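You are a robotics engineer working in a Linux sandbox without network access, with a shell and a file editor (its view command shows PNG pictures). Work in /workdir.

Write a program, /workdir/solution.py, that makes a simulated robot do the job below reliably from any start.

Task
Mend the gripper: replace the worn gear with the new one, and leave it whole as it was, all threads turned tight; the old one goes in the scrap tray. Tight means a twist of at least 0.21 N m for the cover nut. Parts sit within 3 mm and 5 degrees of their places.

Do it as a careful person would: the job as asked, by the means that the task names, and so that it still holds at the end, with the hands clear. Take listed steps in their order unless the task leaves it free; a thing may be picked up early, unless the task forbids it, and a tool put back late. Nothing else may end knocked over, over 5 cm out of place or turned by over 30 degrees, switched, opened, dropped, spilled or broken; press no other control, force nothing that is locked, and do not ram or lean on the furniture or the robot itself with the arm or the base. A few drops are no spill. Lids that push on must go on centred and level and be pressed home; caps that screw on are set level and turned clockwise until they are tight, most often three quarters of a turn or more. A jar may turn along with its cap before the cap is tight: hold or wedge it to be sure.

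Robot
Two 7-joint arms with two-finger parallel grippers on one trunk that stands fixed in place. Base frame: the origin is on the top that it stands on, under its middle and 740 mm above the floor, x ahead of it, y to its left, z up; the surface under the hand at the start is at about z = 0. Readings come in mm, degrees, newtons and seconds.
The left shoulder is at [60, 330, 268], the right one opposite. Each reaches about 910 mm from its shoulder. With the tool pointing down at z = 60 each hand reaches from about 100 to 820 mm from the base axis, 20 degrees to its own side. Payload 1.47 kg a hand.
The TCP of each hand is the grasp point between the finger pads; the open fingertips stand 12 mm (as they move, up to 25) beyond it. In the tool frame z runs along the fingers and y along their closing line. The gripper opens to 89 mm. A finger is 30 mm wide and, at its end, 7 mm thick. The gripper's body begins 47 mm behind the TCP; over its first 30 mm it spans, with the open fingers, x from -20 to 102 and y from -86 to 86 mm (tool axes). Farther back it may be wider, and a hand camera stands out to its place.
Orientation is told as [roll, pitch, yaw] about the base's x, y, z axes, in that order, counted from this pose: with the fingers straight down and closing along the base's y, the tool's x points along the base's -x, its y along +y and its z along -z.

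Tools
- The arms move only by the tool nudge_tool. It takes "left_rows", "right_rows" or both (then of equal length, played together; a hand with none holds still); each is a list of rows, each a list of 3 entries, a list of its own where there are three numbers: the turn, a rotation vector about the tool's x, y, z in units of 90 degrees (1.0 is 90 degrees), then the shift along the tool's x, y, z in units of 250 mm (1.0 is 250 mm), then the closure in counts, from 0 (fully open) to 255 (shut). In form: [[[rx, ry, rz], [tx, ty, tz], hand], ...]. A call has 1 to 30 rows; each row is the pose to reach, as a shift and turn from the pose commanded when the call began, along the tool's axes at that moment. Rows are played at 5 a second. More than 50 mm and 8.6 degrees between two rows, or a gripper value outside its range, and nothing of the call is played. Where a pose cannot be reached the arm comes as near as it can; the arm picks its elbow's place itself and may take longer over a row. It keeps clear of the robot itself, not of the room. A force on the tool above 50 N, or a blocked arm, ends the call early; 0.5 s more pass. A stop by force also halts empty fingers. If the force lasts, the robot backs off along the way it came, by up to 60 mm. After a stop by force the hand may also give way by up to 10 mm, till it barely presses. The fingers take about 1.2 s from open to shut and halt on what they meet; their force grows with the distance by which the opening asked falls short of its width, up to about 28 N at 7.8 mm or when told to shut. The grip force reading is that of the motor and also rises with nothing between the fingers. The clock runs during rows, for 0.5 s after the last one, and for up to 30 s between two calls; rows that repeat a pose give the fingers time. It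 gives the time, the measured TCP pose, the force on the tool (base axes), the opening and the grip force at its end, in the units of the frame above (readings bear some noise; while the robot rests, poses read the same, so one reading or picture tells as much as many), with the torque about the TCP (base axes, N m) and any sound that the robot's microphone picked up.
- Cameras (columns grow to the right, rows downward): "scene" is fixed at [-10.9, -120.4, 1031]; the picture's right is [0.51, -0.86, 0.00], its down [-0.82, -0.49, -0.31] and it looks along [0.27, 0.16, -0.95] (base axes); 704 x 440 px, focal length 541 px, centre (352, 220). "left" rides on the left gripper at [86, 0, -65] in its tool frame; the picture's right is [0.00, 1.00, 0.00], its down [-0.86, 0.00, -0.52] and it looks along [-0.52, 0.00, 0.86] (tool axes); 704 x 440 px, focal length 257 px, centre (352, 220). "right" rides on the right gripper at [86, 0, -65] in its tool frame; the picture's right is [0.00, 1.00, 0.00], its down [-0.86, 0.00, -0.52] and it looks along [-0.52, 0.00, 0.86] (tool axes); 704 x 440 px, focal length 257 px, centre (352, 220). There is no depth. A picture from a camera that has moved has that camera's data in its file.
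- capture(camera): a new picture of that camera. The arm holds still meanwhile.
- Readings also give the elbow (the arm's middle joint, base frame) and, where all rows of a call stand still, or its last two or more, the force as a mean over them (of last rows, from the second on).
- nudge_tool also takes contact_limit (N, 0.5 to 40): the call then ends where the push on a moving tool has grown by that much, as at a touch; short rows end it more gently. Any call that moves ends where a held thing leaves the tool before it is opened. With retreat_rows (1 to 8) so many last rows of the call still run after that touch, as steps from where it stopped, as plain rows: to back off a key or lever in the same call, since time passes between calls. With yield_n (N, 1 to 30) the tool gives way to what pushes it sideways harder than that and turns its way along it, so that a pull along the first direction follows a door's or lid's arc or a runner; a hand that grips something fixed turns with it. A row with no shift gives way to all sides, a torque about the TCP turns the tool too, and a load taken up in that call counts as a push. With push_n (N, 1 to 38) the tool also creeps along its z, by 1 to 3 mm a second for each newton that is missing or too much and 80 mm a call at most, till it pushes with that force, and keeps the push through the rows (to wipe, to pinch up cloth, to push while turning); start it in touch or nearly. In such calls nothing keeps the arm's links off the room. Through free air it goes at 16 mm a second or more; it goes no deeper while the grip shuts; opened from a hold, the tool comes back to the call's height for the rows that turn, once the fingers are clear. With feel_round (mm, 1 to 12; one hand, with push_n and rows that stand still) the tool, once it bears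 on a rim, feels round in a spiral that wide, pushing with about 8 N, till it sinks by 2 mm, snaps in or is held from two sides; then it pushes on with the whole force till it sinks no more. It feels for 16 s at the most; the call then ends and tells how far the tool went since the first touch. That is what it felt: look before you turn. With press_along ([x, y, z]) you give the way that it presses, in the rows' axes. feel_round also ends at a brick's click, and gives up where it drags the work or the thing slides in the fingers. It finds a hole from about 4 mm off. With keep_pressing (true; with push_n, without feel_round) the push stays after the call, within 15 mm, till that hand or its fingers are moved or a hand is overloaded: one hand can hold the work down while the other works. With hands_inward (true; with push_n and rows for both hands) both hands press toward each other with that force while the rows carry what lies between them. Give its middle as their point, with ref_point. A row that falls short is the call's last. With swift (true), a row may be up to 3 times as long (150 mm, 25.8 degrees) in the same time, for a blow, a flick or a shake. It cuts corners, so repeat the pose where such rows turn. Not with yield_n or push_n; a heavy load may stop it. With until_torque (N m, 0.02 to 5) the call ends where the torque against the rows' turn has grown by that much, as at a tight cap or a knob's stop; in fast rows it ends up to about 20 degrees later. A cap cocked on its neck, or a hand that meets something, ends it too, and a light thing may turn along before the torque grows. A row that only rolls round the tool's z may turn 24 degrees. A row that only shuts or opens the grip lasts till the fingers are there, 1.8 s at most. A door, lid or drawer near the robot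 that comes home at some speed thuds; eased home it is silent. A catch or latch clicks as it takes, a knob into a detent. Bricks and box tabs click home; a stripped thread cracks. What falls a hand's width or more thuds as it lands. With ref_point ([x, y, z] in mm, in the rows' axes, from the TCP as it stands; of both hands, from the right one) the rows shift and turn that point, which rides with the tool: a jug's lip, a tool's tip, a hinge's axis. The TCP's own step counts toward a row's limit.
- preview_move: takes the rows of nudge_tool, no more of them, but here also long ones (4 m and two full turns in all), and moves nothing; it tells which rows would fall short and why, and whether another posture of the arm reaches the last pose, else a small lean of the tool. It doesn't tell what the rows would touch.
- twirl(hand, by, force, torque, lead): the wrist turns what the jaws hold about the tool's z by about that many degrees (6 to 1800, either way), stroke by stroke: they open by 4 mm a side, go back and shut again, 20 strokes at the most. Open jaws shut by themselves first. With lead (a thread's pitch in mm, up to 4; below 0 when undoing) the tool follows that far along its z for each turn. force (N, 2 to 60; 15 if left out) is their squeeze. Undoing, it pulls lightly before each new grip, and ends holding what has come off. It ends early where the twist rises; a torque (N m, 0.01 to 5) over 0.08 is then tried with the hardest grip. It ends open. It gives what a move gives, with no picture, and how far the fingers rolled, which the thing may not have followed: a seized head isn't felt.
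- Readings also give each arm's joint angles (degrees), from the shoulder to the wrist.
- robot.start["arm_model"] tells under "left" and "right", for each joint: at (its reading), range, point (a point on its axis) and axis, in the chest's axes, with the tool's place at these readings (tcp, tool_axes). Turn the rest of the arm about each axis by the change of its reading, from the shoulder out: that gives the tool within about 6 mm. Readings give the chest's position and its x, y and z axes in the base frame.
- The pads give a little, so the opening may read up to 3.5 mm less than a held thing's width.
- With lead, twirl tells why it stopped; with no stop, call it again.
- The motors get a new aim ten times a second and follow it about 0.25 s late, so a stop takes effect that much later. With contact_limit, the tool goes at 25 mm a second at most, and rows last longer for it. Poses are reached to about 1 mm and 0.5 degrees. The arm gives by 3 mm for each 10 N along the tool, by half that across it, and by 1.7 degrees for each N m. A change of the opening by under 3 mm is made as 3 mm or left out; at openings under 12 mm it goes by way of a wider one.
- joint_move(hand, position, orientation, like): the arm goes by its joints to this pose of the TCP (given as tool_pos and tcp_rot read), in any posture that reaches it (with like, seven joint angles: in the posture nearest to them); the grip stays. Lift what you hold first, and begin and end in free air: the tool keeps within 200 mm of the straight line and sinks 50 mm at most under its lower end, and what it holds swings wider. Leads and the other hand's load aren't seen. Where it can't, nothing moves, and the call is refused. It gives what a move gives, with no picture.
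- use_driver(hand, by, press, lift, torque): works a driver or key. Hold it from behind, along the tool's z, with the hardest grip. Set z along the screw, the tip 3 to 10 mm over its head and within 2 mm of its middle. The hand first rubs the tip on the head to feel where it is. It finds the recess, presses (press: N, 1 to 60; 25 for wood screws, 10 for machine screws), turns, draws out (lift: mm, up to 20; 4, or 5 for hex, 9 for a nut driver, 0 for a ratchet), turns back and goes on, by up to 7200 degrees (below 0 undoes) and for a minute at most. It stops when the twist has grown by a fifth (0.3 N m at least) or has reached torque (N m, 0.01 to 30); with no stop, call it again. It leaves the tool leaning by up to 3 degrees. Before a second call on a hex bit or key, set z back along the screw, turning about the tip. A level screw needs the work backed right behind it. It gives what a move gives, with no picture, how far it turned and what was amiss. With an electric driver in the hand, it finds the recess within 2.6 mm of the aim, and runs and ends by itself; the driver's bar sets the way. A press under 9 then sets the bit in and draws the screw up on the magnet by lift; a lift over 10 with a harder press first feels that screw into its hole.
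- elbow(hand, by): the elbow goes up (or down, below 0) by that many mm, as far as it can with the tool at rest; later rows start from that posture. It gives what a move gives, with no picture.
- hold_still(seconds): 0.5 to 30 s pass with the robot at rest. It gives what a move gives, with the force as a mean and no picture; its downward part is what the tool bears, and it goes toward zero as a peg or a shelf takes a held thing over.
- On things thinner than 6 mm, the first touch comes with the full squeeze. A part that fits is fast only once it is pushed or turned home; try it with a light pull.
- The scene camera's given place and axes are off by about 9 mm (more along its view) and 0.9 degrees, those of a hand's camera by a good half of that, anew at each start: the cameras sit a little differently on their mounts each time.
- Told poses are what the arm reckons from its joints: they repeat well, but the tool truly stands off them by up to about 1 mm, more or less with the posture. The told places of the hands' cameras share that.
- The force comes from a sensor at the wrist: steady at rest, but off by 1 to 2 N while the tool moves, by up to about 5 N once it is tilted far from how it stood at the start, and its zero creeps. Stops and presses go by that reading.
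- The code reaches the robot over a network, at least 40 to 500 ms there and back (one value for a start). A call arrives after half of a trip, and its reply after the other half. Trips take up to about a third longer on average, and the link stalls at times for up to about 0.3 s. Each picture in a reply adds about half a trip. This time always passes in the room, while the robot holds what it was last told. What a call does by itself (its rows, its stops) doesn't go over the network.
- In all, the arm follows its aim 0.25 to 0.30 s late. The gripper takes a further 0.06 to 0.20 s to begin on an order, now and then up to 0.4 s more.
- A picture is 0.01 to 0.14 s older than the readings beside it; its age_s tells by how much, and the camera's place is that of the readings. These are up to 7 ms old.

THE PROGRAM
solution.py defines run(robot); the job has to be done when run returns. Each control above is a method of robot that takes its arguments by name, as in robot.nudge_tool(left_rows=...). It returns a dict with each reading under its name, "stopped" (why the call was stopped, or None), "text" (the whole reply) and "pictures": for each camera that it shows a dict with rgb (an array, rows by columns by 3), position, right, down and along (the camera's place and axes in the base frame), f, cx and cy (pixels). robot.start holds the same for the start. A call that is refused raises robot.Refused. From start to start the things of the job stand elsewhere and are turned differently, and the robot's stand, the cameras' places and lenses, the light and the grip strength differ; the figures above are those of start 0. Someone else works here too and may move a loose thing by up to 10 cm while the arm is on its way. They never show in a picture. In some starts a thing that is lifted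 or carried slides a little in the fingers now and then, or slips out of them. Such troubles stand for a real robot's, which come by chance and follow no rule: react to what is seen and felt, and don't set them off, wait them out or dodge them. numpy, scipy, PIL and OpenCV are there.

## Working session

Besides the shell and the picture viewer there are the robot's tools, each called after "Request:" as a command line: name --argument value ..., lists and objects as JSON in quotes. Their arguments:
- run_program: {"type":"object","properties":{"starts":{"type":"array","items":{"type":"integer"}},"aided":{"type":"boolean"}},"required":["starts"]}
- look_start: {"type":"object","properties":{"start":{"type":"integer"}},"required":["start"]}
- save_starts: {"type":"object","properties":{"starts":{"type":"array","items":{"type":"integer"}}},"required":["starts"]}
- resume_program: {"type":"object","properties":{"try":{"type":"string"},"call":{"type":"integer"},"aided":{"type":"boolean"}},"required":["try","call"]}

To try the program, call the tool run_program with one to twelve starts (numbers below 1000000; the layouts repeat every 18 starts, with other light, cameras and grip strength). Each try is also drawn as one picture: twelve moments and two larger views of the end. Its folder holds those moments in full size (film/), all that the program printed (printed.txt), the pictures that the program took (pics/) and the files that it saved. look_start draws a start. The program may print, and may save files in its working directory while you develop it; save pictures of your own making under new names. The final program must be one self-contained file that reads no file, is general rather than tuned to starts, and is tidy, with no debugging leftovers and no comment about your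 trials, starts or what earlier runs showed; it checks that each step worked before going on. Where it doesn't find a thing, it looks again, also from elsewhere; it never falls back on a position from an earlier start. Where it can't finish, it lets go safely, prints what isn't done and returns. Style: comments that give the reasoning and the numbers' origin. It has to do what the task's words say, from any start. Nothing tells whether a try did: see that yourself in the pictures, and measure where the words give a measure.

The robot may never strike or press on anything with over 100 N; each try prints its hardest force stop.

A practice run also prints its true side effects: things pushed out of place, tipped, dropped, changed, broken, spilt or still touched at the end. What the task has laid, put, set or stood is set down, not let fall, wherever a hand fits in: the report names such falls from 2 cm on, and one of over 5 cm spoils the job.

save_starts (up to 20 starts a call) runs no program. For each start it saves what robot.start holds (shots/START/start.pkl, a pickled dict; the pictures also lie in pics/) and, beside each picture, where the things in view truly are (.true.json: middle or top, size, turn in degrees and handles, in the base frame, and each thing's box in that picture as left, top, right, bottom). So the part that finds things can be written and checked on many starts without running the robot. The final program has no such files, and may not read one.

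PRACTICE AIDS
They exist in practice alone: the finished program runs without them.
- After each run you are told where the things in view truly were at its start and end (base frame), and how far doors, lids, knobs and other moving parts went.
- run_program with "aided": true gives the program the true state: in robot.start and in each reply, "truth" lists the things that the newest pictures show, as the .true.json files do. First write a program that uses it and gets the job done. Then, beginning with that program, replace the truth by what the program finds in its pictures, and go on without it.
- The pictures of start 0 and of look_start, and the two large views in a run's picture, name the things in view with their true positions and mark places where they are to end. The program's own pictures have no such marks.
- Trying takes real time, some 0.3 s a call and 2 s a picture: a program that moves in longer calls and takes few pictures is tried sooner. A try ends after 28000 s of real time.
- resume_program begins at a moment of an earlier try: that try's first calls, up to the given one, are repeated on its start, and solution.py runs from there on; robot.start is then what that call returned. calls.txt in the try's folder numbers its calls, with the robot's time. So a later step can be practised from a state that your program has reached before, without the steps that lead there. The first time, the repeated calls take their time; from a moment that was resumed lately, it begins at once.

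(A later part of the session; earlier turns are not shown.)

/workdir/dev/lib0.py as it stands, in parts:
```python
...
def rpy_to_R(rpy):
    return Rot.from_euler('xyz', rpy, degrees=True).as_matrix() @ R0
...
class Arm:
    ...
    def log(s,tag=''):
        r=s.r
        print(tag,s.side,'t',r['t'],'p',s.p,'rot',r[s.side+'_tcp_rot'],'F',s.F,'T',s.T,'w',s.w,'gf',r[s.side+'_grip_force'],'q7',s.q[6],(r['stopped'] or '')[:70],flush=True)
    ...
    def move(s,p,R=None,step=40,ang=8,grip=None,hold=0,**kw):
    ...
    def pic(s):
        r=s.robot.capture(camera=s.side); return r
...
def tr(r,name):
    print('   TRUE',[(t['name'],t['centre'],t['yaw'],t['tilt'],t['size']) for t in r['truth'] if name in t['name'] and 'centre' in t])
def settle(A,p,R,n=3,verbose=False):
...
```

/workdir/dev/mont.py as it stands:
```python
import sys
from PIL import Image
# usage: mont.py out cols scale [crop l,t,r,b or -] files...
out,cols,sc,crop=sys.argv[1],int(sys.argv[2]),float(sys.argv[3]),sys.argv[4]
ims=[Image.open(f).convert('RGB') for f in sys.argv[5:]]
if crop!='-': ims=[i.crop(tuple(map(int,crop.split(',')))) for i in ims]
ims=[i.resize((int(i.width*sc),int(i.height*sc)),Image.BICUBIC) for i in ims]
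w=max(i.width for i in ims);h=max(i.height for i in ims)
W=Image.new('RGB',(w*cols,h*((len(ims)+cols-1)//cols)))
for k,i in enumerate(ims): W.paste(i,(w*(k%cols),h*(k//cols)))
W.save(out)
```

Request:
resume_program --try "004_start0" --call 51 --aided true

```text
start 0: the program ran to its end; ended at 514 s after 48 calls; force stops 0; side effects: none; picture: runs/005_start0/film.png
truly, at the start (base frame, mm): short jaw middle [316.0, 102.0, 46.0], turned -90.0 degrees; long jaw middle [337.0, 137.0, 46.0], turned -90.0 degrees; new gear middle [202.0, 304.0, 11.0], turned -178.0 degrees; gripper cover middle [375.0, 120.0, 60.0], turned -90.0 degrees; cover nut middle [375.0, 182.0, 63.0], turned -90.0 degrees; cover nut middle [375.0, 58.0, 63.0], turned -90.0 degrees; grip scrap top [335.0, -260.0, 4.0], turned -90.0 degrees; gripper leaflet middle [608.0, 202.0, 133.0], turned -84.0 degrees; scrap tray middle [335.0, -260.0, 15.0], turned -90.0 degrees
truly, at the end (base frame, mm): short jaw middle [316.0, 102.0, 46.0], turned -90.0 degrees; long jaw middle [337.0, 137.0, 46.0], turned -90.0 degrees; new gear middle [202.0, 304.0, 11.0], turned -178.0 degrees; gripper cover middle [481.0, -130.0, 11.0], turned -90.0 degrees; cover nut middle [310.0, -60.0, 8.0], turned -93.0 degrees; cover nut middle [375.0, -60.0, 8.0], turned 144.0 degrees; worn gear middle [375.0, 120.0, 50.0], turned -90.0 degrees; grip scrap top [335.0, -260.0, 4.0], turned -90.0 degrees; gripper leaflet middle [608.0, 202.0, 133.0], turned -84.0 degrees; scrap tray middle [335.0, -260.0, 15.0], turned -90.0 degrees
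er nut', [374.0, 182.0, 105.0], -93.0, 1, [28.0, 27.0, 16.0]), ('cover nut', [375.0, -60.0, 8.0], 144.0, 0, [28.0, 27.0, 16.0])]
down right t 476.3 p [310.3 -59.7  26. ] rot [0.0, 0.0, 0.0] F [ 0.7  0.5 -0.3] T [-0.06  0.12  0.  ] w 27.6 gf 27.8 q7 -121.7 stopped in row 9 (right hand): the force on the tool changed by as muc
knob right t 485.7 p [374.9 120.1  82.4] rot [0.0, 0.0, 0.0] F [-0.6 -1.5  3.4] T [0.04 0.2  0.  ] w 36.0 gf 27.7 q7 -105.3 
up right t 489.5 p [375.  119.5 124.9] rot [0.0, 0.0, 0.0] F [ 1.   0.6 -1.6] T [-0.09  0.15  0.01] w 36.0 gf 27.8 q7 -107.7 
   TRUE [('short jaw', [316.0, 102.0, 46.0], -90.0, 0, [67.0, 92.0, 20.0]), ('long jaw', [337.0, 137.0, 46.0], -90.0, 0, [67.0, 133.0, 20.0]), ('new gear', [202.0, 304.0, 11.0], -178.0, 0, [35.0, 35.0, 22.0]), ('gripper cover', [375.0, 120.0, 103.0], -90.0, 0, [146.0, 76.0, 21.0]), ('cover nut', [310.0, -60.0, 8.0], -93.0, 0, [28.0, 27.0, 16.0]), ('cover nut', [375.0, -60.0, 8.0], 144.0, 0, [28.0, 27.0, 16.0]), ('worn gear', [375.0, 120.0, 50.0], -90.0, 0, [35.0, 35.0, 22.0]), ('gripper leaflet', [608.0, 202.0, 133.0], -84.0, 0, [420.0, 193.0, 265.0]), ('scrap tray', [335.0, -260.0, 15.0], -90.0, 0, [130.0, 100.0, 30.0])]
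down right t 494.9 p [ 480.7 -129.8   33.2] rot [0.0, -0.1, 0.0] F [ 1.2  0.2 -0.9] T [-0.01  0.14  0.  ] w 36.0 gf 27.5 q7 -135.5 stopped in row 8 (right hand): the force on the tool changed by as muc
   TRUE [('gripper cover', [481.0, -130.0, 11.0], -90.0, 0, [146.0, 76.0, 21.0]), ('cover nut', [310.0, -60.0, 8.0], -93.0, 0, [28.0, 27.0, 16.0]), ('cover nut', [375.0, -60.0, 8.0], 144.0, 0, [28.0, 27.0, 16.0])]
 right t 504.4 p [408.6 119.2  94.1] rot [-0.1, 31.3, 0.1] F [ 0.9  0.3 -0.2] T [-0.05  0.13  0.03] w 67.6 gf 0.0 q7 -123.4 
   TRUE [('short jaw', [316.0, 102.0, 46.0], -90.0, 0, [67.0, 92.0, 20.0]), ('long jaw', [337.0, 137.0, 46.0], -90.0, 0, [67.0, 133.0, 20.0]), ('new gear', [202.0, 304.0, 11.0], -178.0, 0, [35.0, 35.0, 22.0]), ('gripper cover', [481.0, -130.0, 11.0], -90.0, 0, [146.0, 76.0, 21.0]), ('cover nut', [310.0, -60.0, 8.0], -93.0, 0, [28.0, 27.0, 16.0]), ('cover nut', [375.0, -60.0, 8.0], 144.0, 0, [28.0, 27.0, 16.0]), ('worn gear', [375.0, 120.0, 50.0], -90.0, 0, [35.0, 35.0, 22.0]), ('gripper leaflet', [608.0, 202.0, 133.0], -84.0, 0, [420.0, 193.0, 265.0]), ('scrap tray', [335.0, -260.0, 15.0], -90.0, 0, [130.0, 100.0, 30.0])]
 right t 509.7 p [375.6 120.  110. ] rot [0.0, 0.0, -89.9] F [1.2 0.4 0.4] T [-0.05  0.18  0.01] w 67.6 gf 0.0 q7 -24.0
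```

```bash
cd /workdir; D=$(ls -d runs/* | tail -1); head -c 2500 $D/printed.txt; ls $D/pics/*.png; tail -2 $D/calls.txt
```

```text
up right t 267.7 p [375.2  57.9 122.4] rot [-0.3, -0.5, 59.9] F [ 0.5  0.8 -0.2] T [-0.12  0.06  0.01] w 26.5 gf 28.2 q7 -171.4 
 right t 269.9 p [375.3  57.8 123.1] rot [0.0, -0.1, 0.1] F [ 0.3  0.7 -0.2] T [-0.1   0.04  0.  ] w 26.5 gf 27.8 q7 -116.6 
   TRUE [('cover nut', [375.0, 182.0, 63.0], -90.0, 0, [28.0, 27.0, 16.0]), ('cover nut', [374.0, 58.0, 100.0], 144.0, 0, [28.0, 27.0, 16.0])]
down right t 274.8 p [375.7 -60.   31.6] rot [0.0, -0.1, 0.2] F [1.2 0.4 1. ] T [-0.07  0.18  0.  ] w 26.5 gf 28.0 q7 -124.2 stopped in row 7 (right hand): the force on the tool changed by as muc
   TRUE [('cover nut', [375.0, 182.0, 63.0], -90.0, 0, [28.0, 27.0, 16.0]), ('cover nut', [375.0, -60.0, 8.0], 144.0, 0, [28.0, 27.0, 16.0])]
 right t 281.9 p [374.7 181.4  81.4] rot [-0.1, 0.0, 0.1] F [0.7 0.8 0.6] T [-0.12  0.1   0.  ] w 44.0 gf 0.1 q7 -103.0 
twirl right t 345.3 p [375.9 182.4  83. ] rot [-0.4, -0.1, 60.3] F [0.3 0.7 0. ] T [-0.11  0.04  0.  ] w 41.6 gf 0.0 q7 -158.9 
   TEXT: fingers rolled: -780.0 | strokes: 5
twirl right t 420.6 p [376.  181.9  85.2] rot [0.2, -0.7, 60.5] F [ 0.8  0.5 -0.3] T [-0.08  0.13  0.  ] w 41.6 gf 0.0 q7 -159.5 
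   TEXT: fingers rolled: -900.0 | strokes: 6
twirl right t 466.6 p [375.2 181.   91.4] rot [0.5, -0.8, 60.5] F [ 0.4  0.5 -0.3] T [-0.07  0.06  0.  ] w 28.0 gf 28.1 q7 -159.7 it has come off its thread and is still held
   TEXT: fingers rolled: -540.0 | strokes: 4 | stopped: it has come off its thread and is still held
up right t 468.2 p [375.3 180.8 116.6] rot [0.5, -0.8, 60.5] F [ 1.1  0.5 -0.3] T [-0.07  0.16  0.01] w 28.0 gf 28.1 q7 -160.7 
 right t 470.4 p [374.2 182.4 122.3] rot [-0.3, -0.2, 0.3] F [ 0.8  0.2 -0.1] T [-0.03  0.11  0.01] w 28.0 gf 27.7 q7 -105.2 
   TRUE [('cover nut', [374.0, 182.0, 105.0], -93.0, 1, [28.0, 27.0, 16.0]), ('cover nut', [375.0, -60.0, 8.0], 144.0, 0, [28.0, 27.0, 16.0])]
down right t 476.3 p [310.3 -59.7  26. ] rot [0.0, 0.0, 0.0] F [ 0.7  0.5 -0.3] T [-0.06  0.12  0.  ] w 27.6 gf 27.8 q7 -121.7 stopped in row 9 (right hand): the force on the tool changed by as muc
knob right t 485.7 p [374.9 120.1  82.4] rot [0.0, 0.0, 0.0] F [-0.6 -1.5  3.4] T [0.04 0.2  0.  ] w 36.0 gf 27.7 q7 -105.3 
up right t 489.5 p [375.  119.5 124.9] rot [0.0, 0.0, 0.0] F [ 1.   0.6 -1.6] T [-0.09  0.15  0.01] w 36.0 gf 27.8 q7 -107.7 
   TRUE [('short jaw', [316.0, 102.0, 46.0], -90.0, 0, [67.0, 92.0, 20.0]), ('long jaw', [337.0, 137.0, 46.0], -90.0, 0, [67.0, 133.0, 20.0]), ('new gear', [202.0, 304.0, 11.runs/005_start0/pics/066_right.png
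runs/005_start0/pics/069_right.png
runs/005_start0/pics/072_right.png
runs/005_start0/pics/076_right.png
runs/005_start0/pics/089_right.png
runs/005_start0/pics/096_right.png
runs/005_start0/pics/099_right.png
runs/005_start0/pics/101_right.png
runs/005_start0/pics/105_right.png
runs/005_start0/pics/109_right.png
runs/005_start0/pics/111_right.png
runs/005_start0/pics/113_right.png
runs/005_start0/pics/115_right.png
runs/005_start0/pics/118_right.png
98 509.8 s capture
99 513.6 s nudge_tool
```

```bash
cd /workdir; P=runs/005_start0/pics; python3 dev/mont.py /tmp/a.png 2 2.2 150,50,560,400 $P/111_right.png $P/113_right.png $P/115_right.png $P/118_right.png;  python3 dev/mont.py /tmp/b.png 3 1.3 120,110,590,440 $P/066_right.png $P/069_right.png $P/072_right.png $P/089_right.png $P/099_right.png $P/101_right.png
```

```text
(no output)
```

View /tmp/a.png

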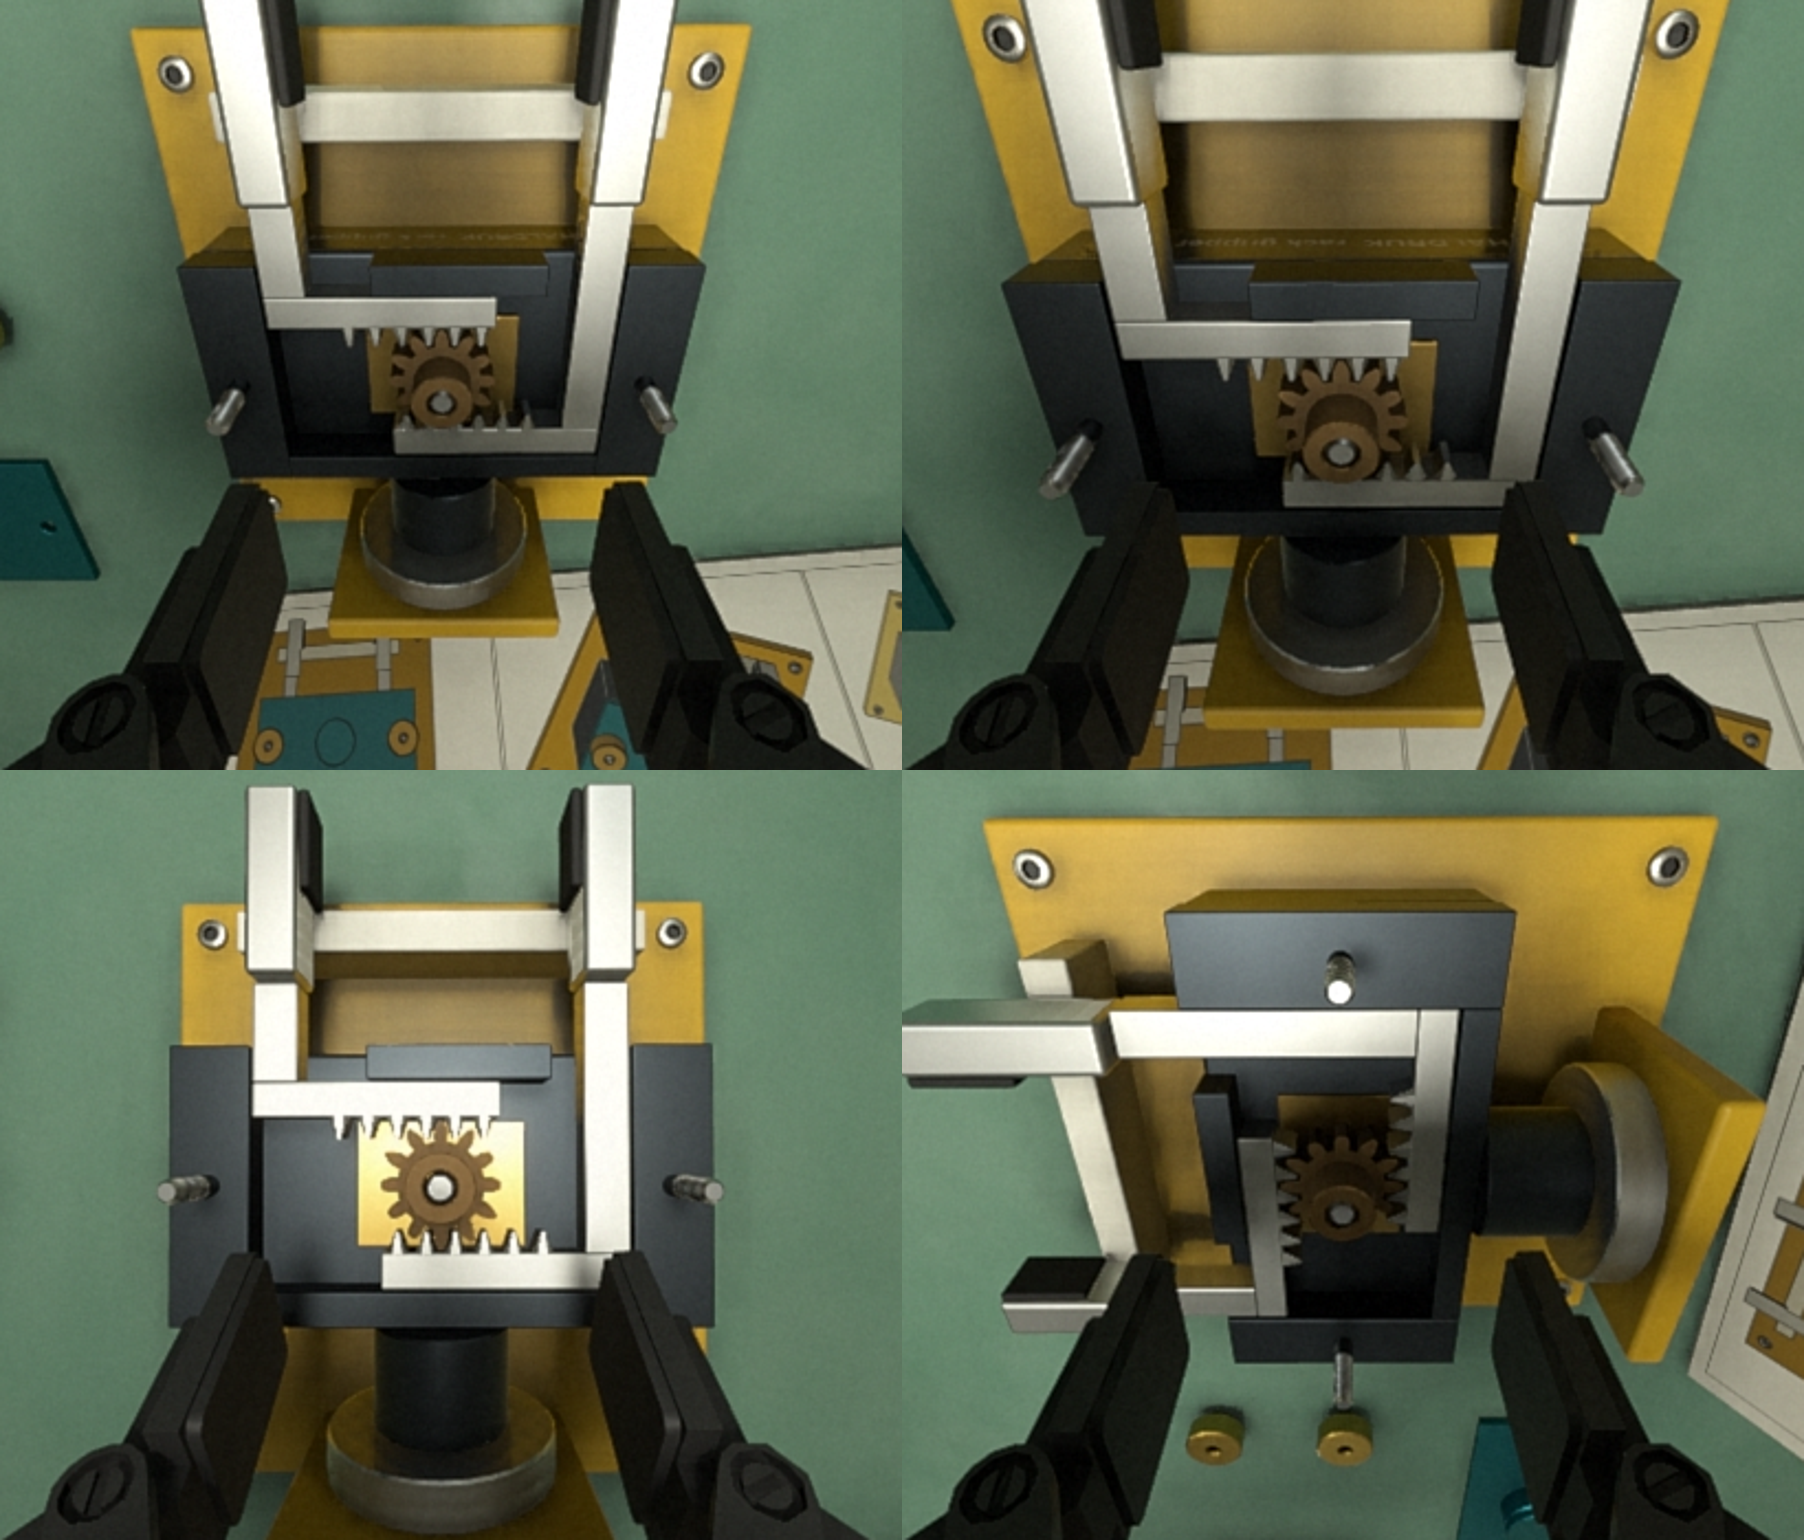

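View /tmp/b.png

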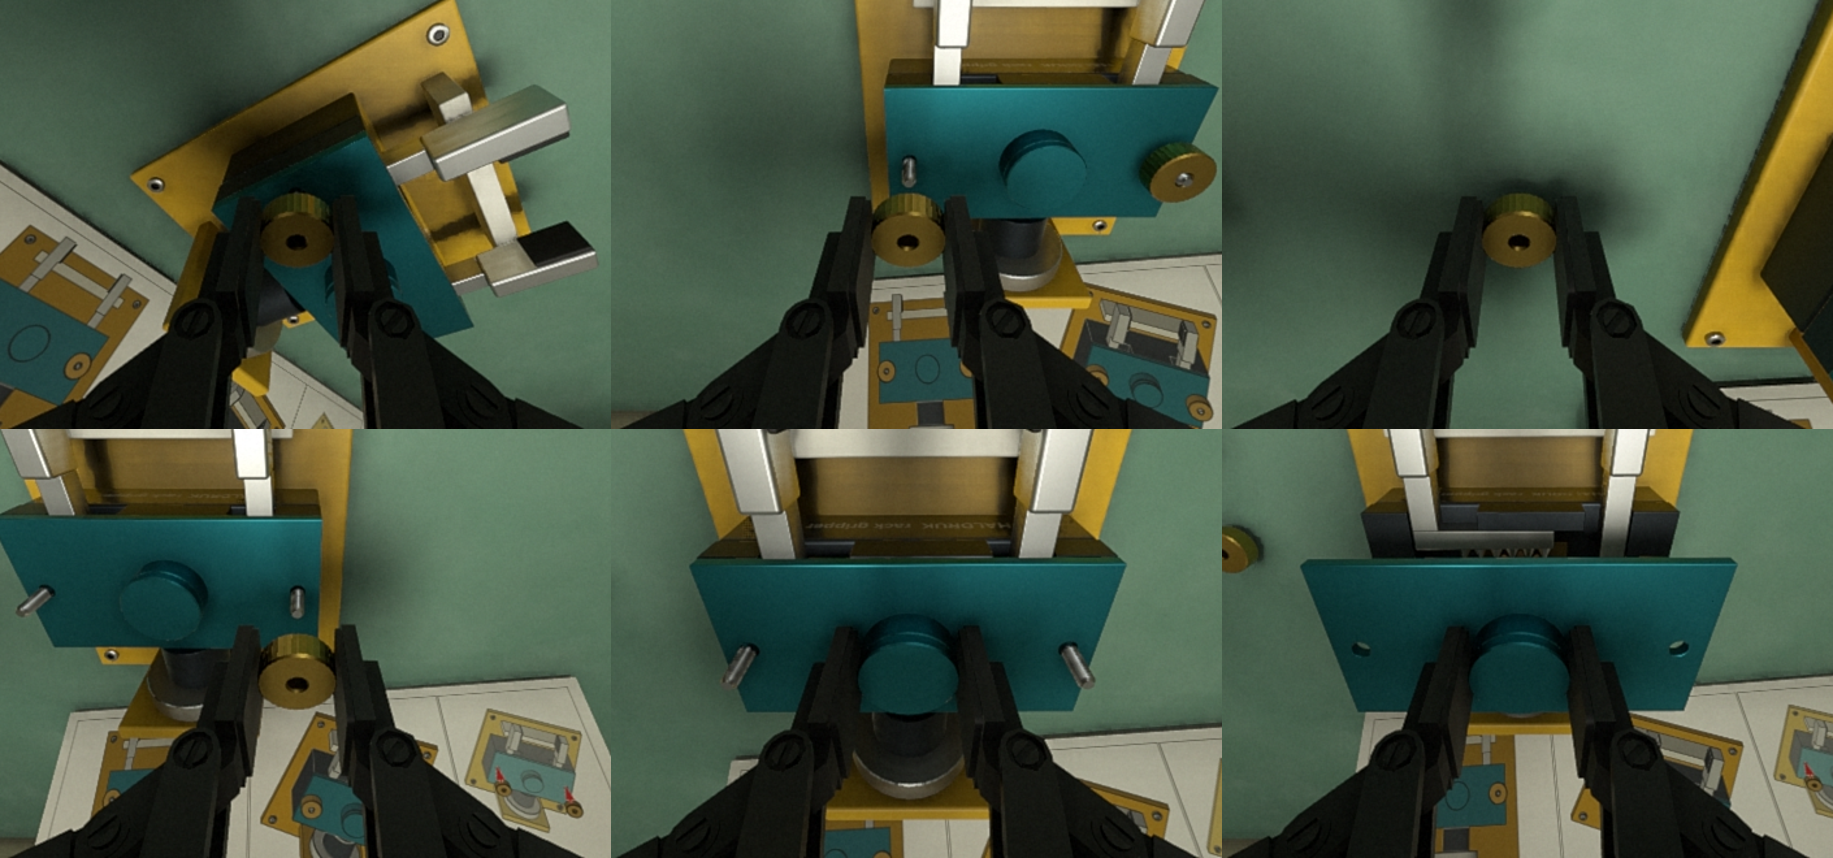

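```bash
cd /workdir; python3 - <<'EOF'
s=open('dev/lib0.py').read()
s=s.replace("""print('   TRUE',[(t['name'],t['centre'],t['yaw'],t['tilt'],t['size']) for t in r['truth'] if name in t['name'] and 'centre' in t])""","""print('   TRUE',[(t['name'],t['centre'],t['yaw'],t['tilt']) for t in r['truth'] if any(n in t['name'] for n in name.split(',')) and 'centre' in t])""").replace('[:70]','[:40]')
open('dev/lib0.py','w').write(s)
EOF
cat dev/lib0.py > solution.py; cat >> solution.py <<'EOF'
def run(robot):
    A=Arm(robot,'right'); A.grip=160
    D=rpy_to_R([0,0,0])
    A.move([375,120,90],D); A.move([375,120,77.5],D,step=5,hold=1); A.move(A.cp,grip=255,hold=1); A.log('hub'); A.pic()
    A.move([375,120,115],D,step=4); A.log('up'); tr(A.pic(),'worn,jaw')
    A.move([335,-260,115],D); A.pic(); A.move([335,-260,55],D);A.pic()
    A.move([335,-260,25],D,step=2,contact_limit=3); A.log('down')
    A.move(A.cp,grip=160,hold=1); A.move([335,-260,130],D); tr(A.pic(),'worn')
    A.move([375,120,130],D); A.pic(); A.move([375,120,95],D); A.pic(); A.move([375,120,130],D)
    G=rpy_to_R([0,0,32])
    A.move([202,304,130],G); A.log(); A.pic(); A.move([202,304,70],G); A.pic()
    A.move([202,304,38.5],G,step=8,hold=1); A.log(); A.move(A.cp,grip=255,hold=1); A.log('hub'); A.pic()
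    A.move([202,304,125],G,step=10); A.pic(); A.move([375,120,125],D); tr(A.pic(),'new')
    A.move([375,120,104],D,hold=1); A.log(); tr(A.pic(),'new')
    A.move([375,120,72],D,step=1.5,contact_limit=4); A.log('in'); tr(A.pic(),'new,jaw')
    A.move(A.cp,grip=160,hold=1); A.move([375,120,120],D); tr(A.pic(),'new,jaw')
    A.move([480.7,-129.8,120],D,grip=100); A.move([480.7,-129.8,33],D,step=20,hold=1); A.move(A.cp,grip=255,hold=1); A.log('knob')
    A.move([480.7,-129.8,125],D,step=15); A.move([375,120,125],D); A.move([375,120,108],D,hold=1); A.log(); A.pic()
    A.move([375,120,78],D,step=1.5,contact_limit=4); A.log('on'); tr(A.pic(),'cover')
    A.move(A.cp,grip=100,hold=1); A.move([375,120,120],D); tr(A.pic(),'cover')
    A.move([375.3,-60,120],D,grip=130); A.move([375.3,-60,27],D,step=20,hold=1); A.move(A.cp,grip=255,hold=1); A.log('nut')
    A.move([375.3,-60,115],D,step=15); A.move([375,182,115],D); A.move([375,182,103],D,hold=1); A.log(); tr(A.pic(),'nut')
    A.move([375,182,80],D,step=1.5,contact_limit=4); A.log('on'); tr(A.pic(),'nut')
EOF
```

```text
(no output)
```

Request:
resume_program --try "005_start0" --call 99 --aided true

```text
start 0: the program ran to its end; ended at 585 s after 58 calls; force stops 0; side effects: grip nut1 is still touched; picture: runs/006_start0/film.png
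truly, at the start (base frame, mm): short jaw middle [316.0, 102.0, 46.0], turned -90.0 degrees; long jaw middle [337.0, 137.0, 46.0], turned -90.0 degrees; new gear middle [202.0, 304.0, 11.0], turned -178.0 degrees; gripper cover middle [375.0, 120.0, 60.0], turned -90.0 degrees; cover nut middle [375.0, 182.0, 63.0], turned -90.0 degrees; cover nut middle [375.0, 58.0, 63.0], turned -90.0 degrees; grip scrap top [335.0, -260.0, 4.0], turned -90.0 degrees; gripper leaflet middle [608.0, 202.0, 133.0], turned -84.0 degrees; scrap tray middle [335.0, -260.0, 15.0], turned -90.0 degrees
truly, at the end (base frame, mm): short jaw middle [316.0, 102.0, 46.0], turned -90.0 degrees; long jaw middle [337.0, 137.0, 46.0], turned -90.0 degrees; new gear middle [375.0, 120.0, 50.0], turned 151.0 degrees; gripper cover middle [375.0, 120.0, 60.0], turned -90.0 degrees; cover nut middle [310.0, -60.0, 8.0], turned -93.0 degrees; cover nut middle [375.0, 182.0, 69.0], turned 144.0 degrees; gripper leaflet middle [608.0, 202.0, 133.0], turned -84.0 degrees
ped in row 8 (right hand): the force
   TRUE [('worn gear', [336.0, -259.0, 15.0], -90.0, 0)]
 right t 537.3 p [204.3 304.6 129.4] rot [-0.2, 0.1, 31.7] F [0.6 0.5 0.1] T [-0.08  0.1   0.01] w 32.8 gf 0.0 q7 -120.2 
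 right t 540.4 p [204.1 304.1  38.6] rot [-0.2, 0.1, 31.7] F [1.3 0.6 0.1] T [-0.1   0.2   0.01] w 32.8 gf 0.0 q7 -118.1 
hub right t 542.0 p [203.9 304.2  38.5] rot [-0.1, 0.1, 31.7] F [1.1 0.7 0.7] T [-0.09  0.18  0.01] w 17.6 gf 27.5 q7 -118.1 
   TRUE [('new gear', [376.0, 119.0, 98.0], 150.0, 0)]
 right t 548.0 p [377.1 120.  103.8] rot [-0.2, 0.1, -0.1] F [1.  0.5 0.3] T [-0.08  0.14  0.01] w 17.6 gf 28.1 q7 -112.4 
   TRUE [('new gear', [376.0, 120.0, 76.0], 150.0, 0)]
in right t 550.2 p [377.  120.   97.2] rot [-0.2, 0.1, -0.1] F [0.8 0.5 0.4] T [-0.07  0.15  0.01] w 17.6 gf 28.2 q7 -112.1 stopped in row 8 (right hand): the force
   TRUE [('short jaw', [316.0, 102.0, 46.0], -90.0, 0), ('long jaw', [337.0, 137.0, 46.0], -90.0, 0), ('new gear', [376.0, 120.0, 70.0], 149.0, 0)]
   TRUE [('short jaw', [316.0, 102.0, 46.0], -90.0, 0), ('long jaw', [337.0, 137.0, 46.0], -90.0, 0), ('new gear', [375.0, 120.0, 50.0], 151.0, 0)]
knob right t 558.7 p [ 480.3 -129.9   32.8] rot [0.0, -0.1, -0.1] F [0.8 0.5 0.5] T [0.04 0.15 0.02] w 36.0 gf 27.4 q7 -142.9 
 right t 563.9 p [374.5 119.9 107.7] rot [0.0, 0.0, -0.1] F [ 1.1  0.3 -1.4] T [-0.05  0.17  0.01] w 36.0 gf 27.8 q7 -111.6 
on right t 567.6 p [374.2 120.1  90. ] rot [-0.1, 0.0, -0.1] F [ 0.4  0.6 -1.9] T [-0.09  0.16 -0.02] w 36.0 gf 27.3 q7 -110.7 stopped in row 15 (right hand): the forc
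   TRUE [('gripper cover', [375.0, 120.0, 68.0], -90.0, 3), ('cover nut', [310.0, -60.0, 8.0], -93.0, 0), ('cover nut', [375.0, -60.0, 8.0], 144.0, 0)]
   TRUE [('gripper cover', [375.0, 120.0, 60.0], -90.0, 0), ('cover nut', [310.0, -60.0, 8.0], -93.0, 0), ('cover nut', [375.0, -60.0, 8.0], 144.0, 0)]
nut right t 576.0 p [375.4 -60.2  25.1] rot [0.2, -0.1, 0.0] F [1.  0.3 0. ] T [-0.05  0.18  0.02] w 26.5 gf 27.8 q7 -127.1 
 right t 581.0 p [374.8 181.1 102.1] rot [0.2, -0.1, 0.0] F [ 1.1  0.5 -0.4] T [-0.07  0.18  0.01] w 26.5 gf 28.3 q7 -106.6 
   TRUE [('cover nut', [310.0, -60.0, 8.0], -93.0, 0), ('cover nut', [374.0, 181.0, 85.0], 144.0, 0)]
on right t 584.4 p [375.9 181.5  85.6] rot [0.1, -0.1, 0.0] F [2.  0.4 0.4] T [-0.13  0.15 -0.01] w 26.5 gf 27.9 q7 -106.1 stopped in row 13 (right hand): the forc
   TRUE [('cover nut', [310.0, -60.0, 8.0], -93.0, 0), ('cover nut', [375.0, 182.0, 69.0], 144.0, 0)]
```

```bash
cd /workdir; D=$(ls -d runs/* | tail -1); head -c 2200 $D/printed.txt; ls $D/pics/*.png | xargs -n1 basename | tr '\n' ' '; tail -2 $D/calls.txt
```

```text
hub right t 518.0 p [374.3 120.   77.9] rot [-0.2, 0.0, 0.3] F [0.9 0.  0.7] T [-0.13  0.15  0.01] w 18.1 gf 27.8 q7 -105.4 
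up right t 520.8 p [374.2 120.5 115.4] rot [-0.1, 0.0, 0.4] F [ 1.1  0.4 -0.3] T [-0.08  0.16  0.01] w 18.1 gf 27.3 q7 -107.5 
   TRUE [('short jaw', [316.0, 102.0, 46.0], -90.0, 0), ('long jaw', [337.0, 137.0, 46.0], -90.0, 0), ('worn gear', [375.0, 120.0, 87.0], -90.0, 0)]
down right t 527.1 p [ 335.2 -259.5   43.7] rot [0.1, 0.0, 0.3] F [0.9 0.5 0.4] T [-0.08  0.16  0.01] w 18.1 gf 28.1 q7 -172.0 stopped in row 8 (right hand): the force
   TRUE [('worn gear', [336.0, -259.0, 15.0], -90.0, 0)]
 right t 537.3 p [204.3 304.6 129.4] rot [-0.2, 0.1, 31.7] F [0.6 0.5 0.1] T [-0.08  0.1   0.01] w 32.8 gf 0.0 q7 -120.2 
 right t 540.4 p [204.1 304.1  38.6] rot [-0.2, 0.1, 31.7] F [1.3 0.6 0.1] T [-0.1   0.2   0.01] w 32.8 gf 0.0 q7 -118.1 
hub right t 542.0 p [203.9 304.2  38.5] rot [-0.1, 0.1, 31.7] F [1.1 0.7 0.7] T [-0.09  0.18  0.01] w 17.6 gf 27.5 q7 -118.1 
   TRUE [('new gear', [376.0, 119.0, 98.0], 150.0, 0)]
 right t 548.0 p [377.1 120.  103.8] rot [-0.2, 0.1, -0.1] F [1.  0.5 0.3] T [-0.08  0.14  0.01] w 17.6 gf 28.1 q7 -112.4 
   TRUE [('new gear', [376.0, 120.0, 76.0], 150.0, 0)]
in right t 550.2 p [377.  120.   97.2] rot [-0.2, 0.1, -0.1] F [0.8 0.5 0.4] T [-0.07  0.15  0.01] w 17.6 gf 28.2 q7 -112.1 stopped in row 8 (right hand): the force
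   TRUE [('short jaw', [316.0, 102.0, 46.0], -90.0, 0), ('long jaw', [337.0, 137.0, 46.0], -90.0, 0), ('new gear', [376.0, 120.0, 70.0], 149.0, 0)]
   TRUE [('short jaw', [316.0, 102.0, 46.0], -90.0, 0), ('long jaw', [337.0, 137.0, 46.0], -90.0, 0), ('new gear', [375.0, 120.0, 50.0], 151.0, 0)]
knob right t 558.7 p [ 480.3 -129.9   32.8] rot [0.0, -0.1, -0.1] F [0.8 0.5 0.5] T [0.04 0.15 0.02] w 36.0 gf 27.4 q7 -142.9 
 right t 563.9 p [374.5 119.9 107.7] rot [0.0, 0.0, -0.1] F [ 1.1  0.3 -1.4] T [-0.05  0.17  0.01] w 36.0 gf 27.8 q7 -111.6 
on right t 567.6 p [374.2 120.1  90. ] rot [-0.1, 0.0, -0.1] F [ 0.4  0.6 -1.9] T [-0.09  0.16 -0.02] w 36.0 gf 27.3 q7 -110.7 stopped in row 15 (right hand): the forc
   TRUE [('gripper cover', [375.0, 120.0, 68.0], -90.0, 3), ('cover nut', [310.0, -60.0, 8126_right.png 128_right.png 130_right.png 132_right.png 136_right.png 138_right.png 140_right.png 143_right.png 145_right.png 148_right.png 150_right.png 153_right.png 155_right.png 157_right.png 160_right.png 167_right.png 169_right.png 172_right.png 180_right.png 182_right.png 156 584.4 s nudge_tool
157 584.5 s capture
```

```bash
cd /workdir; cat dev/lib0.py > solution.py; cat >> solution.py <<'EOF'
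def run(robot):
    L=Arm(robot,'left'); A=Arm(robot,'right')
    L.move([300,450,300])
    D=rpy_to_R([0,0,0])
    rec=[]
    def mv(tag,p,**k):
        A.move(p,D,**k); e=A.p-A.cp; er=np.degrees(Rot.from_matrix(A.R@A.cR.T).as_rotvec())
        rec.append((tag,A.cp.copy(),e,er,A.q)); print(tag,A.cp.round(2),'e',e.round(1),er.round(1),round(A.r['t'],1))
    P=np.array([375,58,125.]); mv('go',P)
    for k in range(2): mv('same',P)
    for s in (0.2,0.5,1,3):
        for k in range(4): P=P+[s,0,0]; mv('x+%g'%s,P)
        for k in range(2): P=P-[2*s,0,0]; mv('x-%g'%(2*s),P)
    for k in range(3): P=P+[0,0.4,0]; mv('y slow',P,step=0.1)
    for k in range(3): P=P-[0,0,8]; mv('down slow',P,step=1.5,contact_limit=5)
    for k in range(3): P=P+[0,0,8]; mv('up fast',P)
    for k in range(3): P=P-[0,0,8]; mv('down slow nolimit',P,step=1.5)
    for k in range(3): P=P+[0,0,8]; mv('up fast hold',P,hold=3)
    r=robot.preview_move(right_rows=[[[0,0,0],[0,0,0],0]]); print(r['text'])
    r=robot.preview_move(right_rows=[[[0,0,0],[-2.5,0,0],0]]); print(r['text']); print(r.keys())
EOF
```

```text
(no output)
```

Request:
run_program --starts '[0]'

```text
start 0: the program ran to its end; ended at 47 s after 45 calls; force stops 0; side effects: none; picture: runs/007_start0/film.png
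truly, at the start (base frame, mm): short jaw middle [316.0, 102.0, 46.0], turned -90.0 degrees; long jaw middle [337.0, 137.0, 46.0], turned -90.0 degrees; new gear middle [202.0, 304.0, 11.0], turned -178.0 degrees; gripper cover middle [375.0, 120.0, 60.0], turned -90.0 degrees; cover nut middle [375.0, 182.0, 63.0], turned -90.0 degrees; cover nut middle [375.0, 58.0, 63.0], turned -90.0 degrees; grip scrap top [335.0, -260.0, 4.0], turned -90.0 degrees; gripper leaflet middle [608.0, 202.0, 133.0], turned -84.0 degrees; scrap tray middle [335.0, -260.0, 15.0], turned -90.0 degrees
truly, at the end (base frame, mm): short jaw middle [316.0, 102.0, 46.0], turned -90.0 degrees; long jaw middle [337.0, 137.0, 46.0], turned -90.0 degrees; new gear middle [202.0, 304.0, 11.0], turned -178.0 degrees; gripper cover middle [375.0, 120.0, 60.0], turned -90.0 degrees; cover nut middle [375.0, 182.0, 63.0], turned -90.0 degrees; cover nut middle [375.0, 58.0, 63.0], turned -90.0 degrees; grip scrap top [335.0, -260.0, 4.0], turned -90.0 degrees; gripper leaflet middle [608.0, 202.0, 133.0], turned -84.0 degrees; scrap tray middle [335.0, -260.0, 15.0], turned -90.0 degrees
125.] e [ 0.5  0.4 -0.3] [ 0.   0.  -0.2] 10.2
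x+0.5 [375.5  58.  125. ] e [ 0.   0.4 -0.3] [ 0.   0.  -0.2] 11.0
x+0.5 [376.  58. 125.] e [-0.5  0.4 -0.3] [ 0.   0.  -0.2] 11.8
x+0.5 [376.5  58.  125. ] e [ 0.4  0.1 -0.4] [ 0.   0.  -0.2] 12.6
x+0.5 [377.  58. 125.] e [-0.2  0.2 -0.5] [ 0.   0.  -0.2] 13.4
x-1 [376.  58. 125.] e [ 0.8  0.2 -0.4] [ 0.   0.  -0.2] 14.2
x-1 [375.  58. 125.] e [ 0.3  0.7 -0.3] [ 0.   0.  -0.2] 15.1
x+1 [376.  58. 125.] e [-0.6  0.6 -0.4] [ 0.   0.  -0.2] 15.9
x+1 [377.  58. 125.] e [-0.2 -0.1 -0.4] [ 0.   0.  -0.2] 16.7
x+1 [378.  58. 125.] e [ 0.2 -0.3 -0.6] [ 0.   0.  -0.2] 17.5
x+1 [379.  58. 125.] e [ 0.   0.2 -0.7] [ 0.   0.  -0.2] 18.3
x-2 [377.  58. 125.] e [-0.5  0.4 -0.7] [ 0.   0.  -0.1] 19.1
x-2 [375.  58. 125.] e [-0.1  0.6 -0.1] [ 0.   0.  -0.2] 20.0
x+3 [378.  58. 125.] e [-0.3  0.4 -0.7] [ 0.   0.  -0.2] 20.8
x+3 [381.  58. 125.] e [ 0.4  0.4 -0.5] [ 0.   0.  -0.2] 21.6
x+3 [384.  58. 125.] e [-0.3  0.3 -0.6] [ 0.   0.  -0.2] 22.4
x+3 [387.  58. 125.] e [ 0.3 -0.1 -0.9] [ 0.   0.  -0.2] 23.2
x-6 [381.  58. 125.] e [-0.4  0.1 -0.3] [-0.  -0.1 -0.2] 24.0
x-6 [375.  58. 125.] e [-0.2  0.1 -0.4] [-0.  -0.1 -0.2] 24.9
y slow [375.   58.4 125. ] e [-0.2 -0.4 -0.4] [ 0.   0.  -0.2] 26.3
y slow [375.   58.8 125. ] e [ 0.3  0.7 -0.5] [ 0.   0.  -0.2] 27.7
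y slow [375.   59.2 125. ] e [ 0.4  0.3 -0.5] [ 0.   0.  -0.2] 29.1
down slow [375.   59.2 117. ] e [ 0.2  0.4 -0.1] [ 0.   0.  -0.2] 30.9
down slow [375.   59.2 109. ] e [0.1 0.5 0.2] [ 0.   0.  -0.2] 32.8
down slow [375.   59.2 101. ] e [ 0.2  0.5 -0.7] [ 0.   0.  -0.2] 34.6
up fast [375.   59.2 109. ] e [ 0.1  0.4 -0.5] [ 0.   0.  -0.2] 35.4
up fast [375.   59.2 117. ] e [-0.2  0.  -0.5] [ 0.   0.  -0.2] 36.2
up fast [375.   59.2 125. ] e [0.1 0.2 0.5] [ 0.1 -0.1 -0.2] 37.0
down slow nolimit [375.   59.2 117. ] e [ 0.3  0.4 -0.2] [ 0.   0.  -0.2] 38.8
down slow nolimit [375.   59.2 109. ] e [ 0.   0.3 -0.2] [ 0.   0.  -0.2] 40.7
down slow nolimit [375.   59.2 101. ] e [ 0.   0.6 -0.1] [ 0.   0.  -0.2] 42.5
up fast hold [375.   59.2 109. ] e [-0.2  0.  -0.2] [ 0.   0.  -0.2] 43.9
up fast hold [375.   59.2 117. ] e [-0.4  0.2 -0.4] [ 0.   0.  -0.2] 45.3
up fast hold [375.   59.2 125. ] e [-0.1  0.3  0.3] [ 0.   0.  -0.2] 46.7
every row is in reach
right hand would fall short: row 1 (row 1: the arm is stretched; short by 338.0 mm and 0.0 degrees; no clear posture reaches the last pose from here)
dict_keys(['stopped', 'text', 'right hand would fall short', 'pictures'])
```

```bash
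cd /workdir; D=$(ls -d runs/* | tail -1); head -c 1000 $D/printed.txt
```

```text
go [375.  58. 125.] e [-0.5  0.9 -0.3] [-0.1  0.  -0.2] 3.6
same [375.  58. 125.] e [-0.6 -0.1 -0.4] [ 0.   0.  -0.2] 4.5
same [375.  58. 125.] e [-0.6 -0.1 -0.4] [ 0.   0.  -0.2] 5.3
x+0.2 [375.2  58.  125. ] e [ 0.3  0.4 -0.3] [ 0.   0.  -0.2] 6.1
x+0.2 [375.4  58.  125. ] e [ 0.1  0.4 -0.3] [ 0.   0.  -0.2] 6.9
x+0.2 [375.6  58.  125. ] e [-0.1  0.4 -0.3] [ 0.   0.  -0.2] 7.7
x+0.2 [375.8  58.  125. ] e [-0.3  0.4 -0.3] [ 0.   0.  -0.2] 8.5
x-0.4 [375.4  58.  125. ] e [ 0.1  0.4 -0.3] [ 0.   0.  -0.2] 9.3
x-0.4 [375.  58. 125.] e [ 0.5  0.4 -0.3] [ 0.   0.  -0.2] 10.2
x+0.5 [375.5  58.  125. ] e [ 0.   0.4 -0.3] [ 0.   0.  -0.2] 11.0
x+0.5 [376.  58. 125.] e [-0.5  0.4 -0.3] [ 0.   0.  -0.2] 11.8
x+0.5 [376.5  58.  125. ] e [ 0.4  0.1 -0.4] [ 0.   0.  -0.2] 12.6
x+0.5 [377.  58. 125.] e [-0.2  0.2 -0.5] [ 0.   0.  -0.2] 13.4
x-1 [376.  58. 125.] e [ 0.8  0.2 -0.4] [ 0.   0.  -0.2] 14.2
x-1 [375.  58. 125.] e [ 0.3  0.7 -0.3] [ 0.   0.  -0.2] 15.1
x+1 [376.  58. 125.] e [-0.6  0.6 -0
```

```bash
cd /workdir; P=runs/006_start0/pics; python3 dev/mont.py /tmp/b.png 3 1.6 160,130,550,380 $P/167_right.png $P/169_right.png $P/182_right.png $P/150_right.png $P/155_right.png $P/157_right.png $P/140_right.png $P/160_right.png $P/145_right.png
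```

```text
(no output)
```

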